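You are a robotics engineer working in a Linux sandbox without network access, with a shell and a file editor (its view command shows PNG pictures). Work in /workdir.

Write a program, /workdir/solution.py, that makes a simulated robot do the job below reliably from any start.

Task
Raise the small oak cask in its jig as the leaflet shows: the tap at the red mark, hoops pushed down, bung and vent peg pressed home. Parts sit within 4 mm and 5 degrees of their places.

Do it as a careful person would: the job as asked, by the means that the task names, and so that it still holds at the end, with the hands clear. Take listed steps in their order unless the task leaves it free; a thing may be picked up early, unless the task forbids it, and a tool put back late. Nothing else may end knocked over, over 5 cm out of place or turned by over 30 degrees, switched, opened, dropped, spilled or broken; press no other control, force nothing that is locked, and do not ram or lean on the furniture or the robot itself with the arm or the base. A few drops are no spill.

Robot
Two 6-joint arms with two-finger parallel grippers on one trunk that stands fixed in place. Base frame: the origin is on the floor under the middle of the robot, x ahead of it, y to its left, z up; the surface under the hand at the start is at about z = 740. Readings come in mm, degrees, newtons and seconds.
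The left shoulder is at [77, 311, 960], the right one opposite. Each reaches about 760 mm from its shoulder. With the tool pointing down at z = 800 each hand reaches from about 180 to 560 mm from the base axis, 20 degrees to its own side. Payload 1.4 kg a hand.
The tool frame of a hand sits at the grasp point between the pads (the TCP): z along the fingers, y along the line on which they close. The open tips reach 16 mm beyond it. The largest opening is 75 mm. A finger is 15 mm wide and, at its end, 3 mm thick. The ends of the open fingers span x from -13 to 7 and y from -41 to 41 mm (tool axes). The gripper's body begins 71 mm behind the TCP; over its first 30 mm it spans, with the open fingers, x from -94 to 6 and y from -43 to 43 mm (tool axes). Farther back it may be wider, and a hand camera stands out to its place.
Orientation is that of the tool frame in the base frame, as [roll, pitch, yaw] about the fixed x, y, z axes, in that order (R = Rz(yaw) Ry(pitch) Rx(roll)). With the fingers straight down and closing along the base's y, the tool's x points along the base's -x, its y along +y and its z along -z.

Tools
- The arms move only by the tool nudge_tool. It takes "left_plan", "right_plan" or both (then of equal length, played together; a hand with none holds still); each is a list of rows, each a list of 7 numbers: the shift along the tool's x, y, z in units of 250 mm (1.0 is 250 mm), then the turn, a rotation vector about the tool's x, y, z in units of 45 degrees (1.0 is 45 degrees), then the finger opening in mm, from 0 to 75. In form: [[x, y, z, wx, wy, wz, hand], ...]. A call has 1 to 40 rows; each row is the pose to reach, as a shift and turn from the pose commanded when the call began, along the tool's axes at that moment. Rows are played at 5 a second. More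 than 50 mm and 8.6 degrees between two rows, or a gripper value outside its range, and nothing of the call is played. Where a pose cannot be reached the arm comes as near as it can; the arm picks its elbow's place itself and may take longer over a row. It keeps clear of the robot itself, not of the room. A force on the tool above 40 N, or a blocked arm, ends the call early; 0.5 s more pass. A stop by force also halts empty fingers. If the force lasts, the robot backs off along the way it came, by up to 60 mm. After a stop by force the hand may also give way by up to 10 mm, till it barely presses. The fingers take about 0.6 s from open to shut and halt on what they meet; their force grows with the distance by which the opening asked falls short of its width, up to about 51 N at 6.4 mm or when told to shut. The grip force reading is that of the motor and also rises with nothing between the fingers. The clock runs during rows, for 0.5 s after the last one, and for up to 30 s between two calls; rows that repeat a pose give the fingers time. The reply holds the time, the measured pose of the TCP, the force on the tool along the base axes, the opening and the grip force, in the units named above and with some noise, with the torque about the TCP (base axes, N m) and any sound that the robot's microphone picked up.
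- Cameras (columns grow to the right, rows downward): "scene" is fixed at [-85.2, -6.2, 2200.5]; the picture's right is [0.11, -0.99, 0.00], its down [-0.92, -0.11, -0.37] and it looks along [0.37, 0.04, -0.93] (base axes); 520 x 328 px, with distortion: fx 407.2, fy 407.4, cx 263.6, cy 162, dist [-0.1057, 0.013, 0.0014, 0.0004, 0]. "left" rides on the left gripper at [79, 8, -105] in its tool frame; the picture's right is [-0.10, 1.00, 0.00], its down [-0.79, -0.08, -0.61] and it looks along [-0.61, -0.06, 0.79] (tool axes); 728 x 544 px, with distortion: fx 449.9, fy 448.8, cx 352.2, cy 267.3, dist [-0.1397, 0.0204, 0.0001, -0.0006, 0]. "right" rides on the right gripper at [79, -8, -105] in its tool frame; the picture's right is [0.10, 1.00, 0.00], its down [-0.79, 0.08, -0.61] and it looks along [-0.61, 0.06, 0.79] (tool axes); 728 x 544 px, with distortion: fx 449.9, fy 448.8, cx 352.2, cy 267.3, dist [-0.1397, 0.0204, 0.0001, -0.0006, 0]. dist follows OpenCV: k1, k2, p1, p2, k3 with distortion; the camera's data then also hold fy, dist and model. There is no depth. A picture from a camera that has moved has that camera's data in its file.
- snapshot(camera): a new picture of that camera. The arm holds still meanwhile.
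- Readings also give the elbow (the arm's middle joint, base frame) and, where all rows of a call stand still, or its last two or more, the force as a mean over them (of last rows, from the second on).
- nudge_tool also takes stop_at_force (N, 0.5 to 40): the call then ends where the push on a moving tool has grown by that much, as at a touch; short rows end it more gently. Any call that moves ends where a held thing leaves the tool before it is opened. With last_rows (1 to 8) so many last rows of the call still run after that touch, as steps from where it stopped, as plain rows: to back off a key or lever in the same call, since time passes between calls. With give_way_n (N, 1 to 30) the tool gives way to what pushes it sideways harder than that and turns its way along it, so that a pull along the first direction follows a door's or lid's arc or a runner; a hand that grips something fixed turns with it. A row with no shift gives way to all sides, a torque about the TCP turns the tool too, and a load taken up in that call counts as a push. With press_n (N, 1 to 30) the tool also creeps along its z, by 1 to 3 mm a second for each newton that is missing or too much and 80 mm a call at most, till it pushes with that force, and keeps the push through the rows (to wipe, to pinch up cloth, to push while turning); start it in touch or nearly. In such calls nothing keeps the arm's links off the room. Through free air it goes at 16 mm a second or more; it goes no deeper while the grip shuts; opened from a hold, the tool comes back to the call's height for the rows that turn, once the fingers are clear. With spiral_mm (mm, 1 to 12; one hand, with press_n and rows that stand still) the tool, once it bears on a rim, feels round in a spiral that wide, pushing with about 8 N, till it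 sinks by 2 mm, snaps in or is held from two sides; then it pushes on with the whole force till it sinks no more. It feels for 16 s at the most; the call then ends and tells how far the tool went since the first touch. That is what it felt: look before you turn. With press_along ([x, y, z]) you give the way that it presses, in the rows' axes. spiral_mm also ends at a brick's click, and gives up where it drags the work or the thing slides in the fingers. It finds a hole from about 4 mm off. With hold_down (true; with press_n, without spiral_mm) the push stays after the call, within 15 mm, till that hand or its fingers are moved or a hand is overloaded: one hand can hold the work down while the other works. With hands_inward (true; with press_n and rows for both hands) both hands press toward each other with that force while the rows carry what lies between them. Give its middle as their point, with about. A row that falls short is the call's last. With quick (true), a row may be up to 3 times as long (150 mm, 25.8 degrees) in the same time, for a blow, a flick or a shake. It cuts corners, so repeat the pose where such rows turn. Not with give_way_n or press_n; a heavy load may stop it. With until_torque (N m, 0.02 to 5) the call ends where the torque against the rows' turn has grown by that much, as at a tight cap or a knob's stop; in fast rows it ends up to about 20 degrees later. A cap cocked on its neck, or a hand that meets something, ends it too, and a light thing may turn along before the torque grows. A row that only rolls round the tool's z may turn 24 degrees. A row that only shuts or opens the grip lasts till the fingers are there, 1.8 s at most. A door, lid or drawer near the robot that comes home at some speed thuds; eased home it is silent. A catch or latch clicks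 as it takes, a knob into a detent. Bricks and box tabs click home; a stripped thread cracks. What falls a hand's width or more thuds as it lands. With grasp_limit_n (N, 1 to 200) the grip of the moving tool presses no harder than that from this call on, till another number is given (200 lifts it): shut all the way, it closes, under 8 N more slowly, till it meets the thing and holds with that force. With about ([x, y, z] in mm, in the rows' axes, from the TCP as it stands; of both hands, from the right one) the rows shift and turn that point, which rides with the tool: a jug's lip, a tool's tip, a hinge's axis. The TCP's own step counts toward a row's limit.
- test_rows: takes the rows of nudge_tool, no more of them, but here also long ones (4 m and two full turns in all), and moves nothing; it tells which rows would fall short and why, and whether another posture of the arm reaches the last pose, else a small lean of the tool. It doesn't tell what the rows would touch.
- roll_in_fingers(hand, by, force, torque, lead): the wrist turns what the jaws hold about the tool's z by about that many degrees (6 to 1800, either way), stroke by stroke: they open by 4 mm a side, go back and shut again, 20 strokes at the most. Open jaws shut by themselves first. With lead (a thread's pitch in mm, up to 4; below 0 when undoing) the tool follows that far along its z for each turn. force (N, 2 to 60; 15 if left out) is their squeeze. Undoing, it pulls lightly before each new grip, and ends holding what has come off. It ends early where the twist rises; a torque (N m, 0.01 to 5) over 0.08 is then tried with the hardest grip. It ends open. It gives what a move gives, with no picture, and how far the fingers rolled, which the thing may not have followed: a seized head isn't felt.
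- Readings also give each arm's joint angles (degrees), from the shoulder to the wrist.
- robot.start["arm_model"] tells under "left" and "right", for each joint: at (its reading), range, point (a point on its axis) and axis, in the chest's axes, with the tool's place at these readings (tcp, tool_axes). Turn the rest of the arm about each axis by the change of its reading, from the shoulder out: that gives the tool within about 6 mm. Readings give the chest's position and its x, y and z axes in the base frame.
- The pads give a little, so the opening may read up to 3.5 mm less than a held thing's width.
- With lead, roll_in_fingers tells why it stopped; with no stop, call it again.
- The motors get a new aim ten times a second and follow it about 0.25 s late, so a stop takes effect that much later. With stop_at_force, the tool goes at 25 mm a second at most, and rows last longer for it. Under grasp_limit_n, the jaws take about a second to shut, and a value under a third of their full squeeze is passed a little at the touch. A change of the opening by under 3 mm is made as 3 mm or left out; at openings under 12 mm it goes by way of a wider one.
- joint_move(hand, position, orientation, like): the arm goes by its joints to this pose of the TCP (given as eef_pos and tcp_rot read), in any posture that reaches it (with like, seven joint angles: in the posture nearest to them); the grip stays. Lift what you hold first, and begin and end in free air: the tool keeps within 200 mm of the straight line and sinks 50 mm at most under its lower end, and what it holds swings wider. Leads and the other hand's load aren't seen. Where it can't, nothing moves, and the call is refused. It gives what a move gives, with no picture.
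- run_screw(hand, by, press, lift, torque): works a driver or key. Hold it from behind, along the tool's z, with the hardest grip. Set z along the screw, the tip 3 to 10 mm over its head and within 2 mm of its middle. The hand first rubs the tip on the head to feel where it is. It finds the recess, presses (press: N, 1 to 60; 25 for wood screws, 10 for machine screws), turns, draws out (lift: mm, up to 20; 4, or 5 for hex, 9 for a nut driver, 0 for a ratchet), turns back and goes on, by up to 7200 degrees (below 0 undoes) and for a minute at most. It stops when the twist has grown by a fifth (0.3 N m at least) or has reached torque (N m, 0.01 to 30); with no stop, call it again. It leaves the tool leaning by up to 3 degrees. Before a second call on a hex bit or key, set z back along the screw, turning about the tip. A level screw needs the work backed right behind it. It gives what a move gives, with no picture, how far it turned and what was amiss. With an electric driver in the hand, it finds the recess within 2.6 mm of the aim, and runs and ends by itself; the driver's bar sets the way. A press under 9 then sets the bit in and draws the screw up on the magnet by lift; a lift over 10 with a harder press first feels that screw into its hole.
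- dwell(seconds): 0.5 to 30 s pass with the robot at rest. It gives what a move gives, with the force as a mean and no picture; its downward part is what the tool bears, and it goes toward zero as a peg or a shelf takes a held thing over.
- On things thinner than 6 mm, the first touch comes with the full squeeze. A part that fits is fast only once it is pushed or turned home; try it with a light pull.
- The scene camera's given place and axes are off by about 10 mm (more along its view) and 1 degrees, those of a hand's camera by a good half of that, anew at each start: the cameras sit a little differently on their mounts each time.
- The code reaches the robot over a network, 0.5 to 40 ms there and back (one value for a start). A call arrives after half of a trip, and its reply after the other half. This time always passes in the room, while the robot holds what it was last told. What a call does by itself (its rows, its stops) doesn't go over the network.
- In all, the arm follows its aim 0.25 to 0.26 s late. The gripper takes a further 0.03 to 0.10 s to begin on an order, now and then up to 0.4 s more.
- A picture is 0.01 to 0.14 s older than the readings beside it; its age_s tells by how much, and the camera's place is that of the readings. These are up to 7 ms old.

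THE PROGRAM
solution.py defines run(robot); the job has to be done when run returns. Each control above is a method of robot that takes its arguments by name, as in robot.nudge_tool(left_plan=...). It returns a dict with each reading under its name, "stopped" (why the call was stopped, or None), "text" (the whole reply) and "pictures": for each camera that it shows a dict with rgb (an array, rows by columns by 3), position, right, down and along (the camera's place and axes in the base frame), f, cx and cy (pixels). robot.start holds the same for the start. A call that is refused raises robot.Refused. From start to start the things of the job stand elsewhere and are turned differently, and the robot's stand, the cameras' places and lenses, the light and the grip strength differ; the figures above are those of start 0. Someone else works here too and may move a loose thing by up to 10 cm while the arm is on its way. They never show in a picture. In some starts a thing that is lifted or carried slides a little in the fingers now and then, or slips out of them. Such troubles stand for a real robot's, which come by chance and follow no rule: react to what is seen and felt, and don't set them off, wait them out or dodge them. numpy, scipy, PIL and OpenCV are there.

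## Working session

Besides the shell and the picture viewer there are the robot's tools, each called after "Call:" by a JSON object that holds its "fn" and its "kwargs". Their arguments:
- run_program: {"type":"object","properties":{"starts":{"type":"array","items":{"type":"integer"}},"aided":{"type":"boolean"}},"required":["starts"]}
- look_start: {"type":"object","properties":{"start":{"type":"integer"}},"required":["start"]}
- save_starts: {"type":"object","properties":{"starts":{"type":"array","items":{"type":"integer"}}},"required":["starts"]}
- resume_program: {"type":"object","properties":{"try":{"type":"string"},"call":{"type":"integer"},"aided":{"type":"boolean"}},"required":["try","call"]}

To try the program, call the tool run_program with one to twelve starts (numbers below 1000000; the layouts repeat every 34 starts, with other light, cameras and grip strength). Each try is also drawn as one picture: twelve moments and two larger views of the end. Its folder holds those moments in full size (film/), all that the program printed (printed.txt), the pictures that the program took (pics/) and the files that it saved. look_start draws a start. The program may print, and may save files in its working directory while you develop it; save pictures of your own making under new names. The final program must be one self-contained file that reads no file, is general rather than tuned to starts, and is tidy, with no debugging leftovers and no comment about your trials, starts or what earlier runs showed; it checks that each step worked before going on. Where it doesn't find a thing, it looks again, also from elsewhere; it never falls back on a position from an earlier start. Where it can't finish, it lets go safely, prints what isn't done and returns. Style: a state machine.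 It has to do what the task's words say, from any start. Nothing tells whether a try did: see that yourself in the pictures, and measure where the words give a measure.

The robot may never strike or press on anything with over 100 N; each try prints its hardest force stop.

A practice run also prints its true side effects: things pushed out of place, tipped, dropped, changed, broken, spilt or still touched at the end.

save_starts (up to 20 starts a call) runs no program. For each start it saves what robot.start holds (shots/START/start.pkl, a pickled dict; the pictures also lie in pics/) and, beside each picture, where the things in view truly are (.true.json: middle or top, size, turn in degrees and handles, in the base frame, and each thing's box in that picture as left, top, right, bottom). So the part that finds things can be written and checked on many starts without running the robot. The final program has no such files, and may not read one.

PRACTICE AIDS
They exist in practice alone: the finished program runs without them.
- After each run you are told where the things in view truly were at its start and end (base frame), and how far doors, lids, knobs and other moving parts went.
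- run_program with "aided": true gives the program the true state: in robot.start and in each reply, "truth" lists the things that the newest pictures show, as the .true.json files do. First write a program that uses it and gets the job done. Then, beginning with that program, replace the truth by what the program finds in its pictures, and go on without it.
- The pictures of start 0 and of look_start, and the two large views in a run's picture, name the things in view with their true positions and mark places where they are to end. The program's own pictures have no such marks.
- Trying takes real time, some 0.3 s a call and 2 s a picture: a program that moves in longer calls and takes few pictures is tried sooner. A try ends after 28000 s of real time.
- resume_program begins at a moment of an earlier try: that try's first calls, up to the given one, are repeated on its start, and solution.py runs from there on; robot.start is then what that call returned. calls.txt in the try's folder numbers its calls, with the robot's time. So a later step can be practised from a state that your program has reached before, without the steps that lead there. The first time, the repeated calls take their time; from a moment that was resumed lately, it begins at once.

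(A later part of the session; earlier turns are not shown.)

View /workdir/pics/a.png

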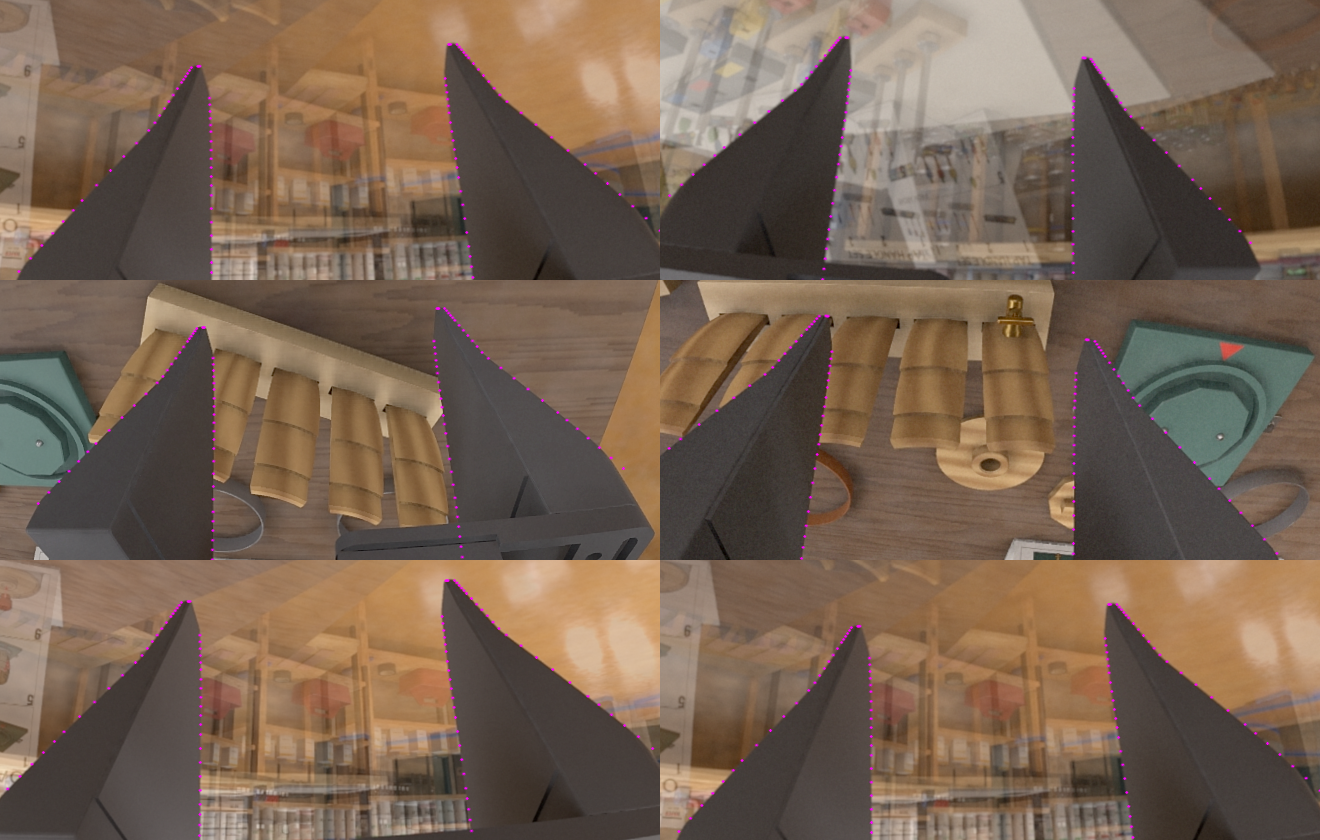

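```bash
cd /workdir; ls -la . dev runs | head -100; wc -l dev/*.py; cat solution.py | head -80
```

```text
.:
total 36
drwxr-xr-x  7 agent agent 4096 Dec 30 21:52 .
drwxr-xr-x 22 root  root  4096 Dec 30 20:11 ..
drwxr-xr-x  2 agent agent 4096 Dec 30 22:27 dev
drwxr-xr-x  2 agent agent 4096 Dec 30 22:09 pics
drwxr-xr-x  8 agent agent 4096 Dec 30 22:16 runs
drwxr-xr-x 36 agent agent 4096 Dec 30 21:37 shots
-rw-r--r--  1 agent agent 7498 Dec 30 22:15 solution.py
drwxr-xr-x  3 agent agent 4096 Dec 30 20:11 start0

dev:
total 96
drwxr-xr-x 2 agent agent  4096 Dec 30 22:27 .
drwxr-xr-x 7 agent agent  4096 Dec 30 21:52 ..
-rw-r--r-- 1 agent agent  3162 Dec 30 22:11 ba1.py
-rw-r--r-- 1 agent agent  3527 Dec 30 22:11 ba2.py
-rw-r--r-- 1 agent agent  3695 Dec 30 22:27 bafinger.py
-rw-r--r-- 1 agent agent  5233 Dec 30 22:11 edge0.py
-rw-r--r-- 1 agent agent  2054 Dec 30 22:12 errm.py
-rw-r--r-- 1 agent agent  1795 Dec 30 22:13 errm2.py
-rw-r--r-- 1 agent agent  5611 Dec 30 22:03 lib0.py
-rw-r--r-- 1 agent agent  2568 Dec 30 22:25 shapes0.py
-rw-r--r-- 1 agent agent   671 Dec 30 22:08 sheet.py
-rw-r--r-- 1 agent agent  8922 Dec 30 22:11 tc1.pkl
-rw-r--r-- 1 agent agent 28347 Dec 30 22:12 tc2.pkl
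-rw-r--r-- 1 agent agent  2275 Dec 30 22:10 vis0.py

runs:
total 32
drwxr-xr-x 8 agent agent 4096 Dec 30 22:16 .
drwxr-xr-x 7 agent agent 4096 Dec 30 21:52 ..
drwxr-xr-x 3 agent agent 4096 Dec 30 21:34 002_start1
drwxr-xr-x 4 agent agent 4096 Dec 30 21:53 004_start0
drwxr-xr-x 4 agent agent 4096 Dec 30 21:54 005_start0
drwxr-xr-x 4 agent agent 4096 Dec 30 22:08 006_start0
drwxr-xr-x 4 agent agent 4096 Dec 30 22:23 007_start0
drwxr-xr-x 4 agent agent 4096 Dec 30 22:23 007_start4
   55 dev/ba1.py
   54 dev/ba2.py
   69 dev/bafinger.py
   84 dev/edge0.py
   37 dev/errm.py
   27 dev/errm2.py
  116 dev/lib0.py
   38 dev/shapes0.py
   11 dev/sheet.py
   43 dev/vis0.py
  534 total
import numpy as np, cv2, time, pickle
from scipy.spatial.transform import Rotation as Rot

def unit(v):
    v=np.asarray(v,float); return v/np.linalg.norm(v)
def rotv(v): return Rot.from_rotvec(np.asarray(v,float)).as_matrix()
def logr(R): return Rot.from_matrix(R).as_rotvec()
def Rz(d): return rotv([0,0,np.radians(d)])
def Ry(d): return rotv([0,np.radians(d),0])
def Rx(d): return rotv([np.radians(d),0,0])
DOWN=np.diag([-1.,1,-1])
class Bot:
    def __init__(s,robot):
        s.r=robot; s.last=robot.start; s.cmd={}; s.w={}
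        for h in ('left','right'):
            s.cmd[h]=s.pose(h); s.w[h]=75.
        s.log=[]
    def pose(s,h):
        return np.array(s.last[h+'_eef_pos']), Rot.from_euler('xyz',s.last[h+'_tcp_rot'],degrees=True).as_matrix()
    def rows(s,h,p,R,w=None,step=40,ang=7,hold=0):
        p0,R0=s.cmd[h]; d=R0.T@(np.asarray(p,float)-p0); a=np.degrees(logr(R0.T@R))
        n=max(1,int(np.ceil(max(np.linalg.norm(d)/step,np.linalg.norm(a)/ang))))
        w=s.w[h] if w is None else w
        return [[*(d*min(k,n)/n/250),*(a*min(k,n)/n/45),w] for k in range(1,n+1+hold)]
    def go(s,h,p,R,w=None,step=40,ang=7,hold=0,**kw):
        rows=s.rows(h,p,R,w,step,ang,hold)
        if len(rows)>40:
            p0,R0=s.cmd[h]
            s.go(h,(p0+p)/2,R0@rotv(logr(R0.T@R)/2),w,step,ang,0,**kw)
            return s.go(h,p,R,w,step,ang,hold,**kw)
        rows=[[float(x) for x in r] for r in rows]
        s.last=s.r.nudge_tool(**{h+'_plan':rows},**kw)
        s.cmd[h]=(np.array(p,float),R); s.w[h]=rows[-1][-1]
        pm,Rm=s.pose(h)
        pass
        return s.last
    def snap(s,cam,name=None):
        r=s.r.snapshot(camera=cam)
        pic=r['pictures'][cam]
        rec={k:v for k,v in s.last.items() if k!='pictures'}; rec.update({k:v for k,v in r.items() if k!='pictures'})
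        rec['pic']=pic; rec['cam']=cam; rec['name']=name
        s.log.append(rec)
        return pic
    def save(s): pickle.dump(s.log,open('log.pkl','wb'))
def campose(h,target,dist,azim,tilt,py=130):
    """tool pose whose camera sees target at about row py; tool tilted forward by tilt, heading azim"""
    R=Rz(azim)@Ry(-tilt)@DOWN
    sg=1 if h=='left' else -1
    c=np.array([79,8*sg,-105.]); al=unit([-0.61,-0.06*sg,0.79]); dn=unit([-0.79,-0.08*sg,-0.61])
    d=unit(al+dn*(py-267)/450)
    return np.asarray(target,float)-R@(c+d*dist),R
class Kin:
    IDX=[0,1,3,4,5,6]
    def __init__(s,start,h):
        m=start['arm_model'][h]; I=s.IDX
        s.o=np.array(start['chest position'])
        s.q0=np.radians(m['at'])[I]; s.ax=np.array([unit(m['axis'][i]) for i in I]); s.pt=np.array(m['point'])[I]+s.o
        s.lim=np.radians(m['range'])[I]; s.p=np.array(m['tcp'])+s.o
        s.R=Rot.from_matrix(np.array(m['tool_axes']).T).as_matrix()
    def fk(s,q,full=False):
        R=np.eye(3); t=np.zeros(3); A=[];P=[]
        for k in range(6):
            A.append(R@s.ax[k]); P.append(R@s.pt[k]+t)
            G=cv2.Rodrigues(s.ax[k]*(q[k]-s.q0[k]))[0]
            t=t+R@(s.pt[k]-G@s.pt[k]); R=R@G
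        p=R@s.p+t
        if full: return p,R@s.R,np.array(A),np.array(P)
        return p,R@s.R
    def ik(s,p,R,q=None):
        q=(s.q0 if q is None else q).copy()
        for it in range(60):
            pp,RR,A,P=s.fk(q,True)
            e=np.r_[(p-pp)/300,cv2.Rodrigues(R@RR.T)[0].ravel()]
            if np.abs(e).max()<1e-5: return q,np.degrees(np.minimum(q-s.lim[:,0],s.lim[:,1]-q).min())
            J=np.r_[np.cross(A,pp-P).T/300,A.T]
            d=np.linalg.solve(J.T@J+1e-4*np.eye(6),J.T@e)
            q=q+d*min(1,0.4/np.abs(d).max())
        return q,-999
HAND=np.array([[x,y,z] for x,ys,z in [(7,41,16),(-13,41,16),(6,43,-71),(-94,43,-71),(-94,43,-130),(110,35,-115),(90,35,-80),(60,35,-95),(100,35,-145),(-45,35,-200),(-90,35,-200),(20,35,-200)] for y in (-ys,0,ys)],float)
def low(p,R): return (HAND@R.T+p)[:,2].min()
```

```bash
cd /workdir/dev; cat lib0.py vis0.py
```

```text
import numpy as np, cv2, time, pickle
from scipy.spatial.transform import Rotation as Rot

def unit(v):
    v=np.asarray(v,float); return v/np.linalg.norm(v)
def rotv(v): return Rot.from_rotvec(np.asarray(v,float)).as_matrix()
def logr(R): return Rot.from_matrix(R).as_rotvec()
def Rz(d): return rotv([0,0,np.radians(d)])
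def Ry(d): return rotv([0,np.radians(d),0])
def Rx(d): return rotv([np.radians(d),0,0])
DOWN=np.diag([-1.,1,-1])
class Bot:
    def __init__(s,robot):
        s.r=robot; s.last=robot.start; s.cmd={}; s.w={}
        for h in ('left','right'):
            s.cmd[h]=s.pose(h); s.w[h]=75.
        s.log=[]
    def pose(s,h):
        return np.array(s.last[h+'_eef_pos']), Rot.from_euler('xyz',s.last[h+'_tcp_rot'],degrees=True).as_matrix()
    def rows(s,h,p,R,w=None,step=40,ang=7,hold=0):
        p0,R0=s.cmd[h]; d=R0.T@(np.asarray(p,float)-p0); a=np.degrees(logr(R0.T@R))
        n=max(1,int(np.ceil(max(np.linalg.norm(d)/step,np.linalg.norm(a)/ang))))
        w=s.w[h] if w is None else w
        return [[*(d*min(k,n)/n/250),*(a*min(k,n)/n/45),w] for k in range(1,n+1+hold)]
    def go(s,h,p,R,w=None,step=40,ang=7,hold=0,**kw):
        rows=s.rows(h,p,R,w,step,ang,hold)
        if len(rows)>40:
            p0,R0=s.cmd[h]
            s.go(h,(p0+p)/2,R0@rotv(logr(R0.T@R)/2),w,step,ang,0,**kw)
            return s.go(h,p,R,w,step,ang,hold,**kw)
        rows=[[float(x) for x in r] for r in rows]
        s.last=s.r.nudge_tool(**{h+'_plan':rows},**kw)
        s.cmd[h]=(np.array(p,float),R); s.w[h]=rows[-1][-1]
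        pm,Rm=s.pose(h)
        print('go',h,np.round(p,1),'err',np.round(pm-p,1),np.round(np.degrees(logr(Rm@R.T)),1),'F',s.last[h+'_wrist_force'],'w',s.last[h+'_width'],s.last['stopped'],list(s.last.get('pictures',{})),'t',s.last['clock'])
        return s.last
    def snap(s,cam,name=None):
        r=s.r.snapshot(camera=cam)
        pic=r['pictures'][cam]
        rec={k:v for k,v in s.last.items() if k!='pictures'}; rec.update({k:v for k,v in r.items() if k!='pictures'})
        rec['pic']=pic; rec['cam']=cam; rec['name']=name
        s.log.append(rec)
        return pic
    def save(s): pickle.dump(s.log,open('log.pkl','wb'))
def campose(h,target,dist,azim,tilt,py=130):
    """tool pose whose camera sees target at about row py; tool tilted forward by tilt, heading azim"""
    R=Rz(azim)@Ry(-tilt)@DOWN
    sg=1 if h=='left' else -1
    c=np.array([79,8*sg,-105.]); al=unit([-0.61,-0.06*sg,0.79]); dn=unit([-0.79,-0.08*sg,-0.61])
    d=unit(al+dn*(py-267)/450)
    return np.asarray(target,float)-R@(c+d*dist),R
class Kin:
    IDX=[0,1,3,4,5,6]
    def __init__(s,start,h):
        m=start['arm_model'][h]; I=s.IDX
        s.o=np.array(start['chest position'])
        s.q0=np.radians(m['at'])[I]; s.ax=np.array([unit(m['axis'][i]) for i in I]); s.pt=np.array(m['point'])[I]+s.o
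        s.lim=np.radians(m['range'])[I]; s.p=np.array(m['tcp'])+s.o
        s.R=Rot.from_matrix(np.array(m['tool_axes']).T).as_matrix()
    def fk(s,q,full=False):
        R=np.eye(3); t=np.zeros(3); A=[];P=[]
        for k in range(6):
            A.append(R@s.ax[k]); P.append(R@s.pt[k]+t)
            G=cv2.Rodrigues(s.ax[k]*(q[k]-s.q0[k]))[0]
            t=t+R@(s.pt[k]-G@s.pt[k]); R=R@G
        p=R@s.p+t
        if full: return p,R@s.R,np.array(A),np.array(P)
        return p,R@s.R
    def ik(s,p,R,q=None):
        q=(s.q0 if q is None else q).copy()
        for it in range(60):
            pp,RR,A,P=s.fk(q,True)
            e=np.r_[(p-pp)/300,cv2.Rodrigues(R@RR.T)[0].ravel()]
            if np.abs(e).max()<1e-5: return q,np.degrees(np.minimum(q-s.lim[:,0],s.lim[:,1]-q).min())
            J=np.r_[np.cross(A,pp-P).T/300,A.T]
            d=np.linalg.solve(J.T@J+1e-4*np.eye(6),J.T@e)
            q=q+d*min(1,0.4/np.abs(d).max())
        return q,-999
HAND=np.array([[x,y,z] for x,ys,z in [(7,41,16),(-13,41,16),(6,43,-71),(-94,43,-71),(-94,43,-130),(110,35,-115),(90,35,-80),(60,35,-95),(100,35,-145),(-45,35,-200),(-90,35,-200),(20,35,-200)] for y in (-ys,0,ys)],float)
def low(p,R): return (HAND@R.T+p)[:,2].min()
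def clear(p,R,truth,m=25):
    P=HAND@R.T+p
    if P[:,2].min()<785: return False
    for t in truth:
        if 'stave' in t['name']:
            d=np.linalg.norm(P[:,:2]-t['centre'][:2],axis=1)
            if ((d<45+m)&(P[:,2]<896+m)).any(): return False
    if ((P[:,0]>730+(P[:,2]-740)*0.3)&(P[:,1]>-120)&(P[:,1]<380)&(P[:,2]<1060)).any(): return False
    return True
def path_ok(K,a,b,truth):
    q=None
    for u in np.linspace(0,1,15)[1:]:
        p=a[0]+(b[0]-a[0])*u; R=a[1]@rotv(logr(a[1].T@b[1])*u)
        q,m=K.ik(p,R,q)
        if m<2 or not clear(p,R,truth): return False
    return True
def via(b,K,h,p,R,truth):
    a=b.cmd[h]
    if path_ok(K,a,(p,R),truth): return [(p,R)]
    rng=np.random.default_rng(0)
    sg=1 if h=='left' else -1
    for k in range(60):
        u=rng.uniform(0,1); pm=a[0]+(p-a[0])*u+rng.normal(0,40,3); pm[2]=rng.uniform(980,1060)
        az=np.degrees(np.arctan2(pm[1]-300*sg,pm[0]-60))
        Rm=Rz(az)@Ry(-rng.uniform(10,40))@DOWN
        if path_ok(K,a,(pm,Rm),truth) and path_ok(K,(pm,Rm),(p,R),truth): return [(pm,Rm),(p,R)]
def lookpose(h,target,dist,az,el,roll,py=170):
    """camera at distance dist from target, looking along heading az, el degrees below the horizon"""
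    R=Rz(az)@Ry(el)
    d=R[:,0]
    sg=1 if h=='left' else -1
    c=np.array([79,8*sg,-105.]); al=unit([-0.61,-0.06*sg,0.79]); dn=unit([-0.79,-0.08*sg,-0.61])
    v=unit(al+dn*(py-267)/450); y=unit(np.array([0,1,0])-v*v[1])
    A=np.c_[v,y,np.cross(v,y)]
    Rt=R@Rx(roll)@A.T
    return np.asarray(target,float)-d*dist-Rt@c,Rt
from lib0 import *
def H(R=None,p=None):
    T=np.eye(4)
    if R is not None: T[:3,:3]=R
    if p is not None: T[:3,3]=p
    return T
def inv(T): return H(T[:3,:3].T,-T[:3,:3].T@T[:3,3])
def app(T,X): return np.asarray(X,float)@T[:3,:3].T+T[:3,3]
def rod(v): return cv2.Rodrigues(np.asarray(v,float))[0]
def tw(x): return H(rod(np.radians(x[3:6])),x[:3])
def untw(T): return np.r_[T[:3,3],np.degrees(logr(T[:3,:3]))]
class View:
    def __init__(s,pic):
        s.rgb=pic['rgb']; s.img=cv2.GaussianBlur(s.rgb.astype(np.float32),(0,0),0.7)
        R=np.c_[pic['right'],pic['down'],pic['along']]
        s.T=H(Rot.from_matrix(R).as_matrix(),pic['position'])
        s.f=np.array([pic['f'],pic['fy']]); s.c=np.array([pic['cx'],pic['cy']]); s.d=np.array(pic['dist'],float)
    def pix(s,P):
        z=np.maximum(P[...,2],1e-3); x=P[...,0]/z; y=P[...,1]/z; r=np.minimum(x*x+y*y,2.5)
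        k1,k2,p1,p2,k3=s.d; g=1+r*(k1+r*(k2+r*k3))
        return np.stack([x*g+2*p1*x*y+p2*(r+2*x*x),y*g+p1*(r+2*y*y)+2*p2*x*y],-1)*s.f+s.c
    def proj(s,X,T=None): return s.pix(app(inv(s.T if T is None else T),X))
    def rays(s,uv):
        K=np.array([[s.f[0],0,s.c[0]],[0,s.f[1],s.c[1]],[0,0,1]])
        x=cv2.undistortPointsIter(np.asarray(uv,float).reshape(-1,1,2),K,s.d,None,None,(3,30,1e-9))[:,0]
        return np.c_[x,np.ones(len(x))]
    def onplane(s,uv,z,T=None):
        T=s.T if T is None else T
        d=s.rays(uv)@T[:3,:3].T
        return T[:3,3]+d*((z-T[2,3])/d[:,2])[:,None]
    def rect(s,F,half,res,T=None):
        g=np.arange(-half,half,res); X=np.stack([*np.meshgrid(-g,-g)[::-1],np.zeros((len(g),len(g)))],-1)
        u=s.proj(app(F,X),T).astype(np.float32)
        return cv2.remap(s.rgb,u[...,0],u[...,1],cv2.INTER_CUBIC)
def grid(im,half,res,step=10):
    im=np.ascontiguousarray(im[:,:,::-1]); o=im.copy()
    for v in range(-int(half//step*step),int(half)+1,step):
        k=int(round((half-v)/res)); c=(255,255,255) if v%50==0 else (200,200,0)
        cv2.line(o,(k,0),(k,9999),c,1); cv2.line(o,(0,k),(9999,k),c,1)
    im=cv2.addWeighted(im,0.8,o,0.2,0)
    for v in range(-int(half//20*20),int(half)+1,20):
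        k=int(round((half-v)/res)); cv2.putText(im,str(v),(k-8,10),0,0.35,(0,255,255)); cv2.putText(im,str(v),(0,k+3),0,0.35,(0,255,255))
    return im
```

```bash
cd /workdir/dev; cat edge0.py shapes0.py sheet.py
```

```text
from vis0 import *
LUM=(1/3,1/3,1/3); GREEN=(-1,1,0); RED=(1,-1,0); WOOD=(1,0,0); OAK=(1,0,-1); IRON=(-1,0,1); ANY=(0,0,0); DARK=(-1/3,-1/3,-1/3)
def ring(r,z,n,phase=0.):
    a=np.radians(phase)+np.arange(n)*2*np.pi/n
    return np.c_[r*np.cos(a),r*np.sin(a),np.full(n,float(z))]
class Shape:
    def __init__(s): s.X=np.zeros((0,3)); s.D=s.X; s.I=s.X; s.W=s.X; s.tag=[]; s.solids=[]; s.cyl=[]; s.nos=False
    def add(s,X,D,I,w,tag):
        X=np.atleast_2d(X); b=lambda v:np.broadcast_to(np.asarray(v,float),X.shape)
        s.X=np.r_[s.X,X]; s.D=np.r_[s.D,b(D)]; s.I=np.r_[s.I,b(I)]; s.W=np.r_[s.W,b(w)]; s.tag=s.tag+[tag]*len(X)
    def line(s,a,b,n,inside,w,tag,m=2.):
        a=np.asarray(a,float); b=np.asarray(b,float); L=np.linalg.norm(b-a); u=np.linspace(m,L-m,n)[:,None] if n>1 else np.array([[L/2]])
        s.add(a+(b-a)/L*u,(b-a)/L,inside,w,tag)
    def poly(s,P,n,w,tag,m=2.,down=0.):
        P=np.asarray(P,float); c=P.mean(0)
        for a,b in zip(P,np.roll(P,-1,0)): s.line(a,b,n,unit(c-(a+b)/2)+[0,0,-down],w,tag,m)
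    def circle(s,r,z,n,inward,w,tag,up=0.,c=(0,0,0)):
        U=ring(1,0,n,1.); s.add(U*r+[0,0,z]+c,np.cross([0,0,1],U),-U*inward+[0,0,up],w,tag)
    def prism(s,P,z0,z1):
        P=np.asarray(P,float)[:,:2]; c=P.mean(0); pl=[[0,0,1,-z1],[0,0,-1,z0]]
        for a,b in zip(P,np.roll(P,-1,0)):
            n=unit([b[1]-a[1],a[0]-b[0]]); n=n if n@(a-c)>0 else -n
            pl.append([*n,0,-n@a])
        s.solids.append(np.array(pl+[pl[0]]*(12-len(pl)),float))
    def hull(s,P):
        from scipy.spatial import ConvexHull
        E=np.unique(ConvexHull(P).equations.round(5),axis=0)
        assert len(E)<=12,len(E)
        s.solids.append(np.r_[E,E[:1].repeat(12-len(E),0)])
    def tube(s,r0,r1,z0,z1,n=30):
        A=ring(r0,0,n); B=ring(r1,0,n)
        for k in range(n): s.prism([A[k-1],A[k],B[k],B[k-1]],z0,z1)
def blocked(solids,eye,X,slack=0.45):
    if not len(solids): return np.zeros(len(X),bool)
    S=np.asarray(solids); a=S[:,:,:3]@eye+S[:,:,3]+slack; b=S[:,:,:3]@(X-eye).T
    with np.errstate(all='ignore'): t=-a[:,:,None]/b
    t0=np.where(b<0,t,0).max(1); t1=np.where(b>=0,t,1).min(1)
    return (np.maximum(t0,0)<np.minimum(t1,1)).any(0)
def rect(x0,x1,y0,y1,z): return np.array([[x0,y0,z],[x1,y0,z],[x1,y1,z],[x0,y1,z]],float)
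def profile(view,u,n,W,L):
    s=np.arange(-L-1,L+2); t=np.c_[-n[:,1],n[:,0]]; k=np.array([-2,-1,0,1,2.])*1.2
    G=(u[:,None,None]+n[:,None,None]*s[None,:,None,None]+t[:,None,None]*k[None,None,:,None]).astype(np.float32)
    P=cv2.remap(view.img,G[...,0].reshape(len(u),-1),G[...,1].reshape(len(u),-1),cv2.INTER_LINEAR,borderMode=cv2.BORDER_REPLICATE).reshape(len(u),len(s),len(k),3).mean(2)
    from scipy.ndimage import uniform_filter1d
    M=uniform_filter1d(P,7,axis=1,mode='nearest')[:,1:-1]+12
    d=(P[:,2:]-P[:,:-2])
    g=d/M
    anyp=~W.any(1)
    r=np.where(anyp[:,None],np.sqrt((g**2).mean(2)),np.maximum((g*W[:,None]).sum(2),0))
    return r,d,M
def peaks(r,d,M,W,L,thr=0.035,K=4):
    N=len(r); pk=np.zeros_like(r); c=r[:,1:-1]
    pk[:,1:-1]=np.where((c>=r[:,:-2])&(c>r[:,2:])&(c>thr),c,0)
    j=np.argsort(-pk,1)[:,:K]; i=np.arange(N)[:,None]; st=pk[i,j]; j=np.clip(j,2,r.shape[1]-3)
    ref=d[i,j]; y=np.stack([(d[i,j+o]*ref).sum(2) for o in range(-2,3)],-1)
    o=np.argmax(y[...,1:4],-1)+1; tk=lambda k:np.take_along_axis(y,(o+k)[...,None],-1)[...,0]
    den=tk(-1)-2*tk(0)+tk(1); sub=np.clip(0.5*(tk(-1)-tk(1))/np.where(den<0,den,-1e9),-0.7,0.7)
    return j+o-2+sub-L,st
def visible(view,Tc,shape,To,others,mask,border=5):
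    Tco=inv(Tc)@To; Pc=app(Tco,shape.X); u=view.pix(Pc)
    h,w=view.img.shape[:2]
    ok=(Pc[:,2]>30)&(u[:,0]>border)&(u[:,0]<w-1-border)&(u[:,1]>border)&(u[:,1]<h-1-border)&(np.hypot(Pc[:,0],Pc[:,1])<1.25*Pc[:,2])
    i=np.flatnonzero(ok)
    if mask is not None: i=i[~mask[u[i,1].round().astype(int),u[i,0].round().astype(int)]]
    for sh,T in others:
        if len(i):
            Ti=inv(T); i=i[~blocked(sh.solids,app(Ti,Tc[:3,3]),app(Ti@To,shape.X[i]))]
    t=view.pix(app(Tco,shape.X[i]+shape.D[i]))-u[i]; tl=np.linalg.norm(t,axis=1)
    n=np.c_[-t[:,1],t[:,0]]/np.maximum(tl,1e-9)[:,None]
    n*=np.sign(((view.pix(app(Tco,shape.X[i]+shape.I[i]))-u[i])*n).sum(1)+1e-12)[:,None]
    good=tl>0.25*view.f[0]/Pc[i,2]
    return i[good],u[i][good],n[good]
def fmask(h,grow=10):
    P={'left':[[(238,236),(50,470),(130,544),(256,544),(249,262)],[(491,214),(485,240),(515,470),(385,480),(385,535),(165,535),(165,544),(728,544),(728,465),(668,370),(545,272)]]}
    P['right']=[[(228,207),(205,440),(328,440),(328,495),(560,495),(560,544),(0,544),(10,435),(65,345),(175,265)],[(465,227),(455,255),(452,500),(560,544),(640,440)]]
    m=np.zeros((544,728),np.uint8)
    for p in P[h]: cv2.fillPoly(m,[np.array(p)],1)
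    return cv2.dilate(m,cv2.getStructuringElement(cv2.MORPH_ELLIPSE,(2*grow+1,)*2))>0
def draw(view,Tc,items,mask,scale=1,g=0.7):
    im=(255*(view.rgb[:,:,::-1]/255.)**g).astype(np.uint8); im=cv2.resize(im,None,fx=scale,fy=scale,interpolation=cv2.INTER_CUBIC)
    for sh,T in items:
        i,u,n=visible(view,Tc,sh,T,items,mask)
        for p in u: cv2.circle(im,tuple((((p+0.5)*scale-0.5)*16).round().astype(int)),int(12*max(1,scale/2)),(255,0,255),-1,cv2.LINE_AA,4)
    return im
from edge0 import *
G=dict(jx0=-96.,jx1=88.,jy=88.,jz=14.,ri=66.,ro=74.,rz=24.,dr=55.5,dz=22.,mx0=-95.,mx1=-78.,my=12.,mz=14.5,
       hr=65.,ht=2.,hh=20.,cr=70.,ct=2.,ch=16.,br=55.,bz=8.,bl=42.,bw=7.,bh=22.,er=55.5,ez=8.,eb=18.,eh=21.,ei=10.,
       kl=120.,kx0=-22.,kx1=22.,kz=22.,sR=62.3,sB=7.,st=7.,sa=17.7,sh=150.,tl=42.,tw=19.,tz=18.,ur=15.,uh=34.,uo=-18.,ui=4.,po=24.,pr=5.,ph=40.)
def jig(g):
    s=Shape(); P=rect(g['jx0'],g['jx1'],-g['jy'],g['jy'],g['jz'])
    s.poly(P,22,GREEN,'plate',4); s.poly(P*[1,1,0],14,GREEN,'platefoot',4,-1); s.prism(P,0,g['jz'])
    s.circle(g['ri'],g['rz'],60,-1,LUM,'ringin'); s.circle(g['ro'],g['rz'],60,1,LUM,'ringout'); s.tube(g['ri'],g['ro'],g['jz'],g['rz'])
    P=ring(g['dr'],g['dz'],10,18); s.poly(P,6,LUM,'deca',3); s.prism(P,0,g['dz'])
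    s.poly([[g['mx0'],-g['my'],g['mz']],[g['mx0'],g['my'],g['mz']],[g['mx1'],0,g['mz']]],5,RED,'mark',3)
    return s
def hoop(g,k='h'):
    s=Shape(); r,t,h=g[k+'r'],g[k+'t'],g[k+'h']; w=IRON if k=='h' else RED
    s.circle(r,h,60,1,w,'top_out'); s.circle(r-t,h,60,-1,w,'top_in'); s.circle(r,0,40,0,w,'foot_out',1); s.circle(r-t,0,40,0,w,'foot_in',1); s.tube(r-t,r,0,h)
    return s
def bottom(g):
    s=Shape(); P=ring(g['br'],g['bz'],10,0); s.poly(P,6,WOOD,'top',3); s.prism(P,0,g['bz']); s.poly(P*[1,1,0],4,WOOD,'foot',3,-1)
    P=rect(-g['bl'],g['bl'],-g['bw'],g['bw'],g['bh']); s.prism(P,0,g['bh'])
    for k,n in enumerate((12,3,12,3)): s.line(P[k],P[(k+1)%4],n,-unit((P[k]+P[(k+1)%4])*[1,1,0]),WOOD,'bar',3)
    return s
def head(g):
    s=Shape(); s.circle(g['er'],g['ez'],60,1,WOOD,'top'); s.prism(ring(g['er'],0,10),0,g['ez'])
    s.circle(g['eb'],g['eh'],24,1,WOOD,'boss'); s.circle(g['ei'],g['eh'],16,-1,WOOD,'hole'); s.prism(ring(g['eb'],0,10),0,g['eh'])
    return s
def rack(g):
    s=Shape(); P=rect(-g['kl'],g['kl'],g['kx0'],g['kx1'],g['kz']); s.prism(P,0,g['kz'])
    for k,n in enumerate((30,6,30,6)):
        I=-unit((P[k]+P[(k+1)%4])*[1,1,0]); s.line(P[k],P[(k+1)%4],n,I,LUM,'top',3); s.line(P[k]*[1,1,0],P[(k+1)%4]*[1,1,0],n,[0,0,1],LUM,'foot',3)
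    return s
def tray(g):
    s=Shape(); P=rect(-g['tl'],g['tl'],-g['tw'],g['tw'],g['tz']); s.prism(P,0,g['tz'])
    for k,n in enumerate((14,7,14,7)):
        I=-unit((P[k]+P[(k+1)%4])*[1,1,0]); s.line(P[k],P[(k+1)%4],n,I,LUM,'top',3); s.line(P[k]*[1,1,0],P[(k+1)%4]*[1,1,0],n,[0,0,1],LUM,'foot',3)
    return s
def mount(h):
    sg=1 if h=='left' else -1
    M=np.c_[[-0.0975*sg,0.9952,0],[-0.7873,-0.0771*sg,-0.6122],[-0.6093,-0.0597*sg,0.7907]]
    return H(Rot.from_matrix(M).as_matrix(),[79.2,7.8*sg,-105])
import pickle,cv2,numpy as np,sys
def sheet(ims,out,cols=3,labels=None,scale=1):
    ims=[np.ascontiguousarray(i) for i in ims]
    if scale!=1: ims=[cv2.resize(i,None,fx=scale,fy=scale,interpolation=cv2.INTER_CUBIC if scale>1 else cv2.INTER_AREA) for i in ims]
    H=max(i.shape[0] for i in ims); W=max(i.shape[1] for i in ims)
    S=np.zeros((H*((len(ims)+cols-1)//cols),W*cols,3),np.uint8)
    for k,i in enumerate(ims):
        if labels: cv2.putText(i,str(labels[k]),(4,16),0,0.55,(0,255,255),1,cv2.LINE_AA)
        S[k//cols*H:k//cols*H+i.shape[0],k%cols*W:k%cols*W+i.shape[1]]=i
    cv2.imwrite(out,S)
def gam(im,g=0.7): return (255*(im/255.)**g).astype(np.uint8)
```

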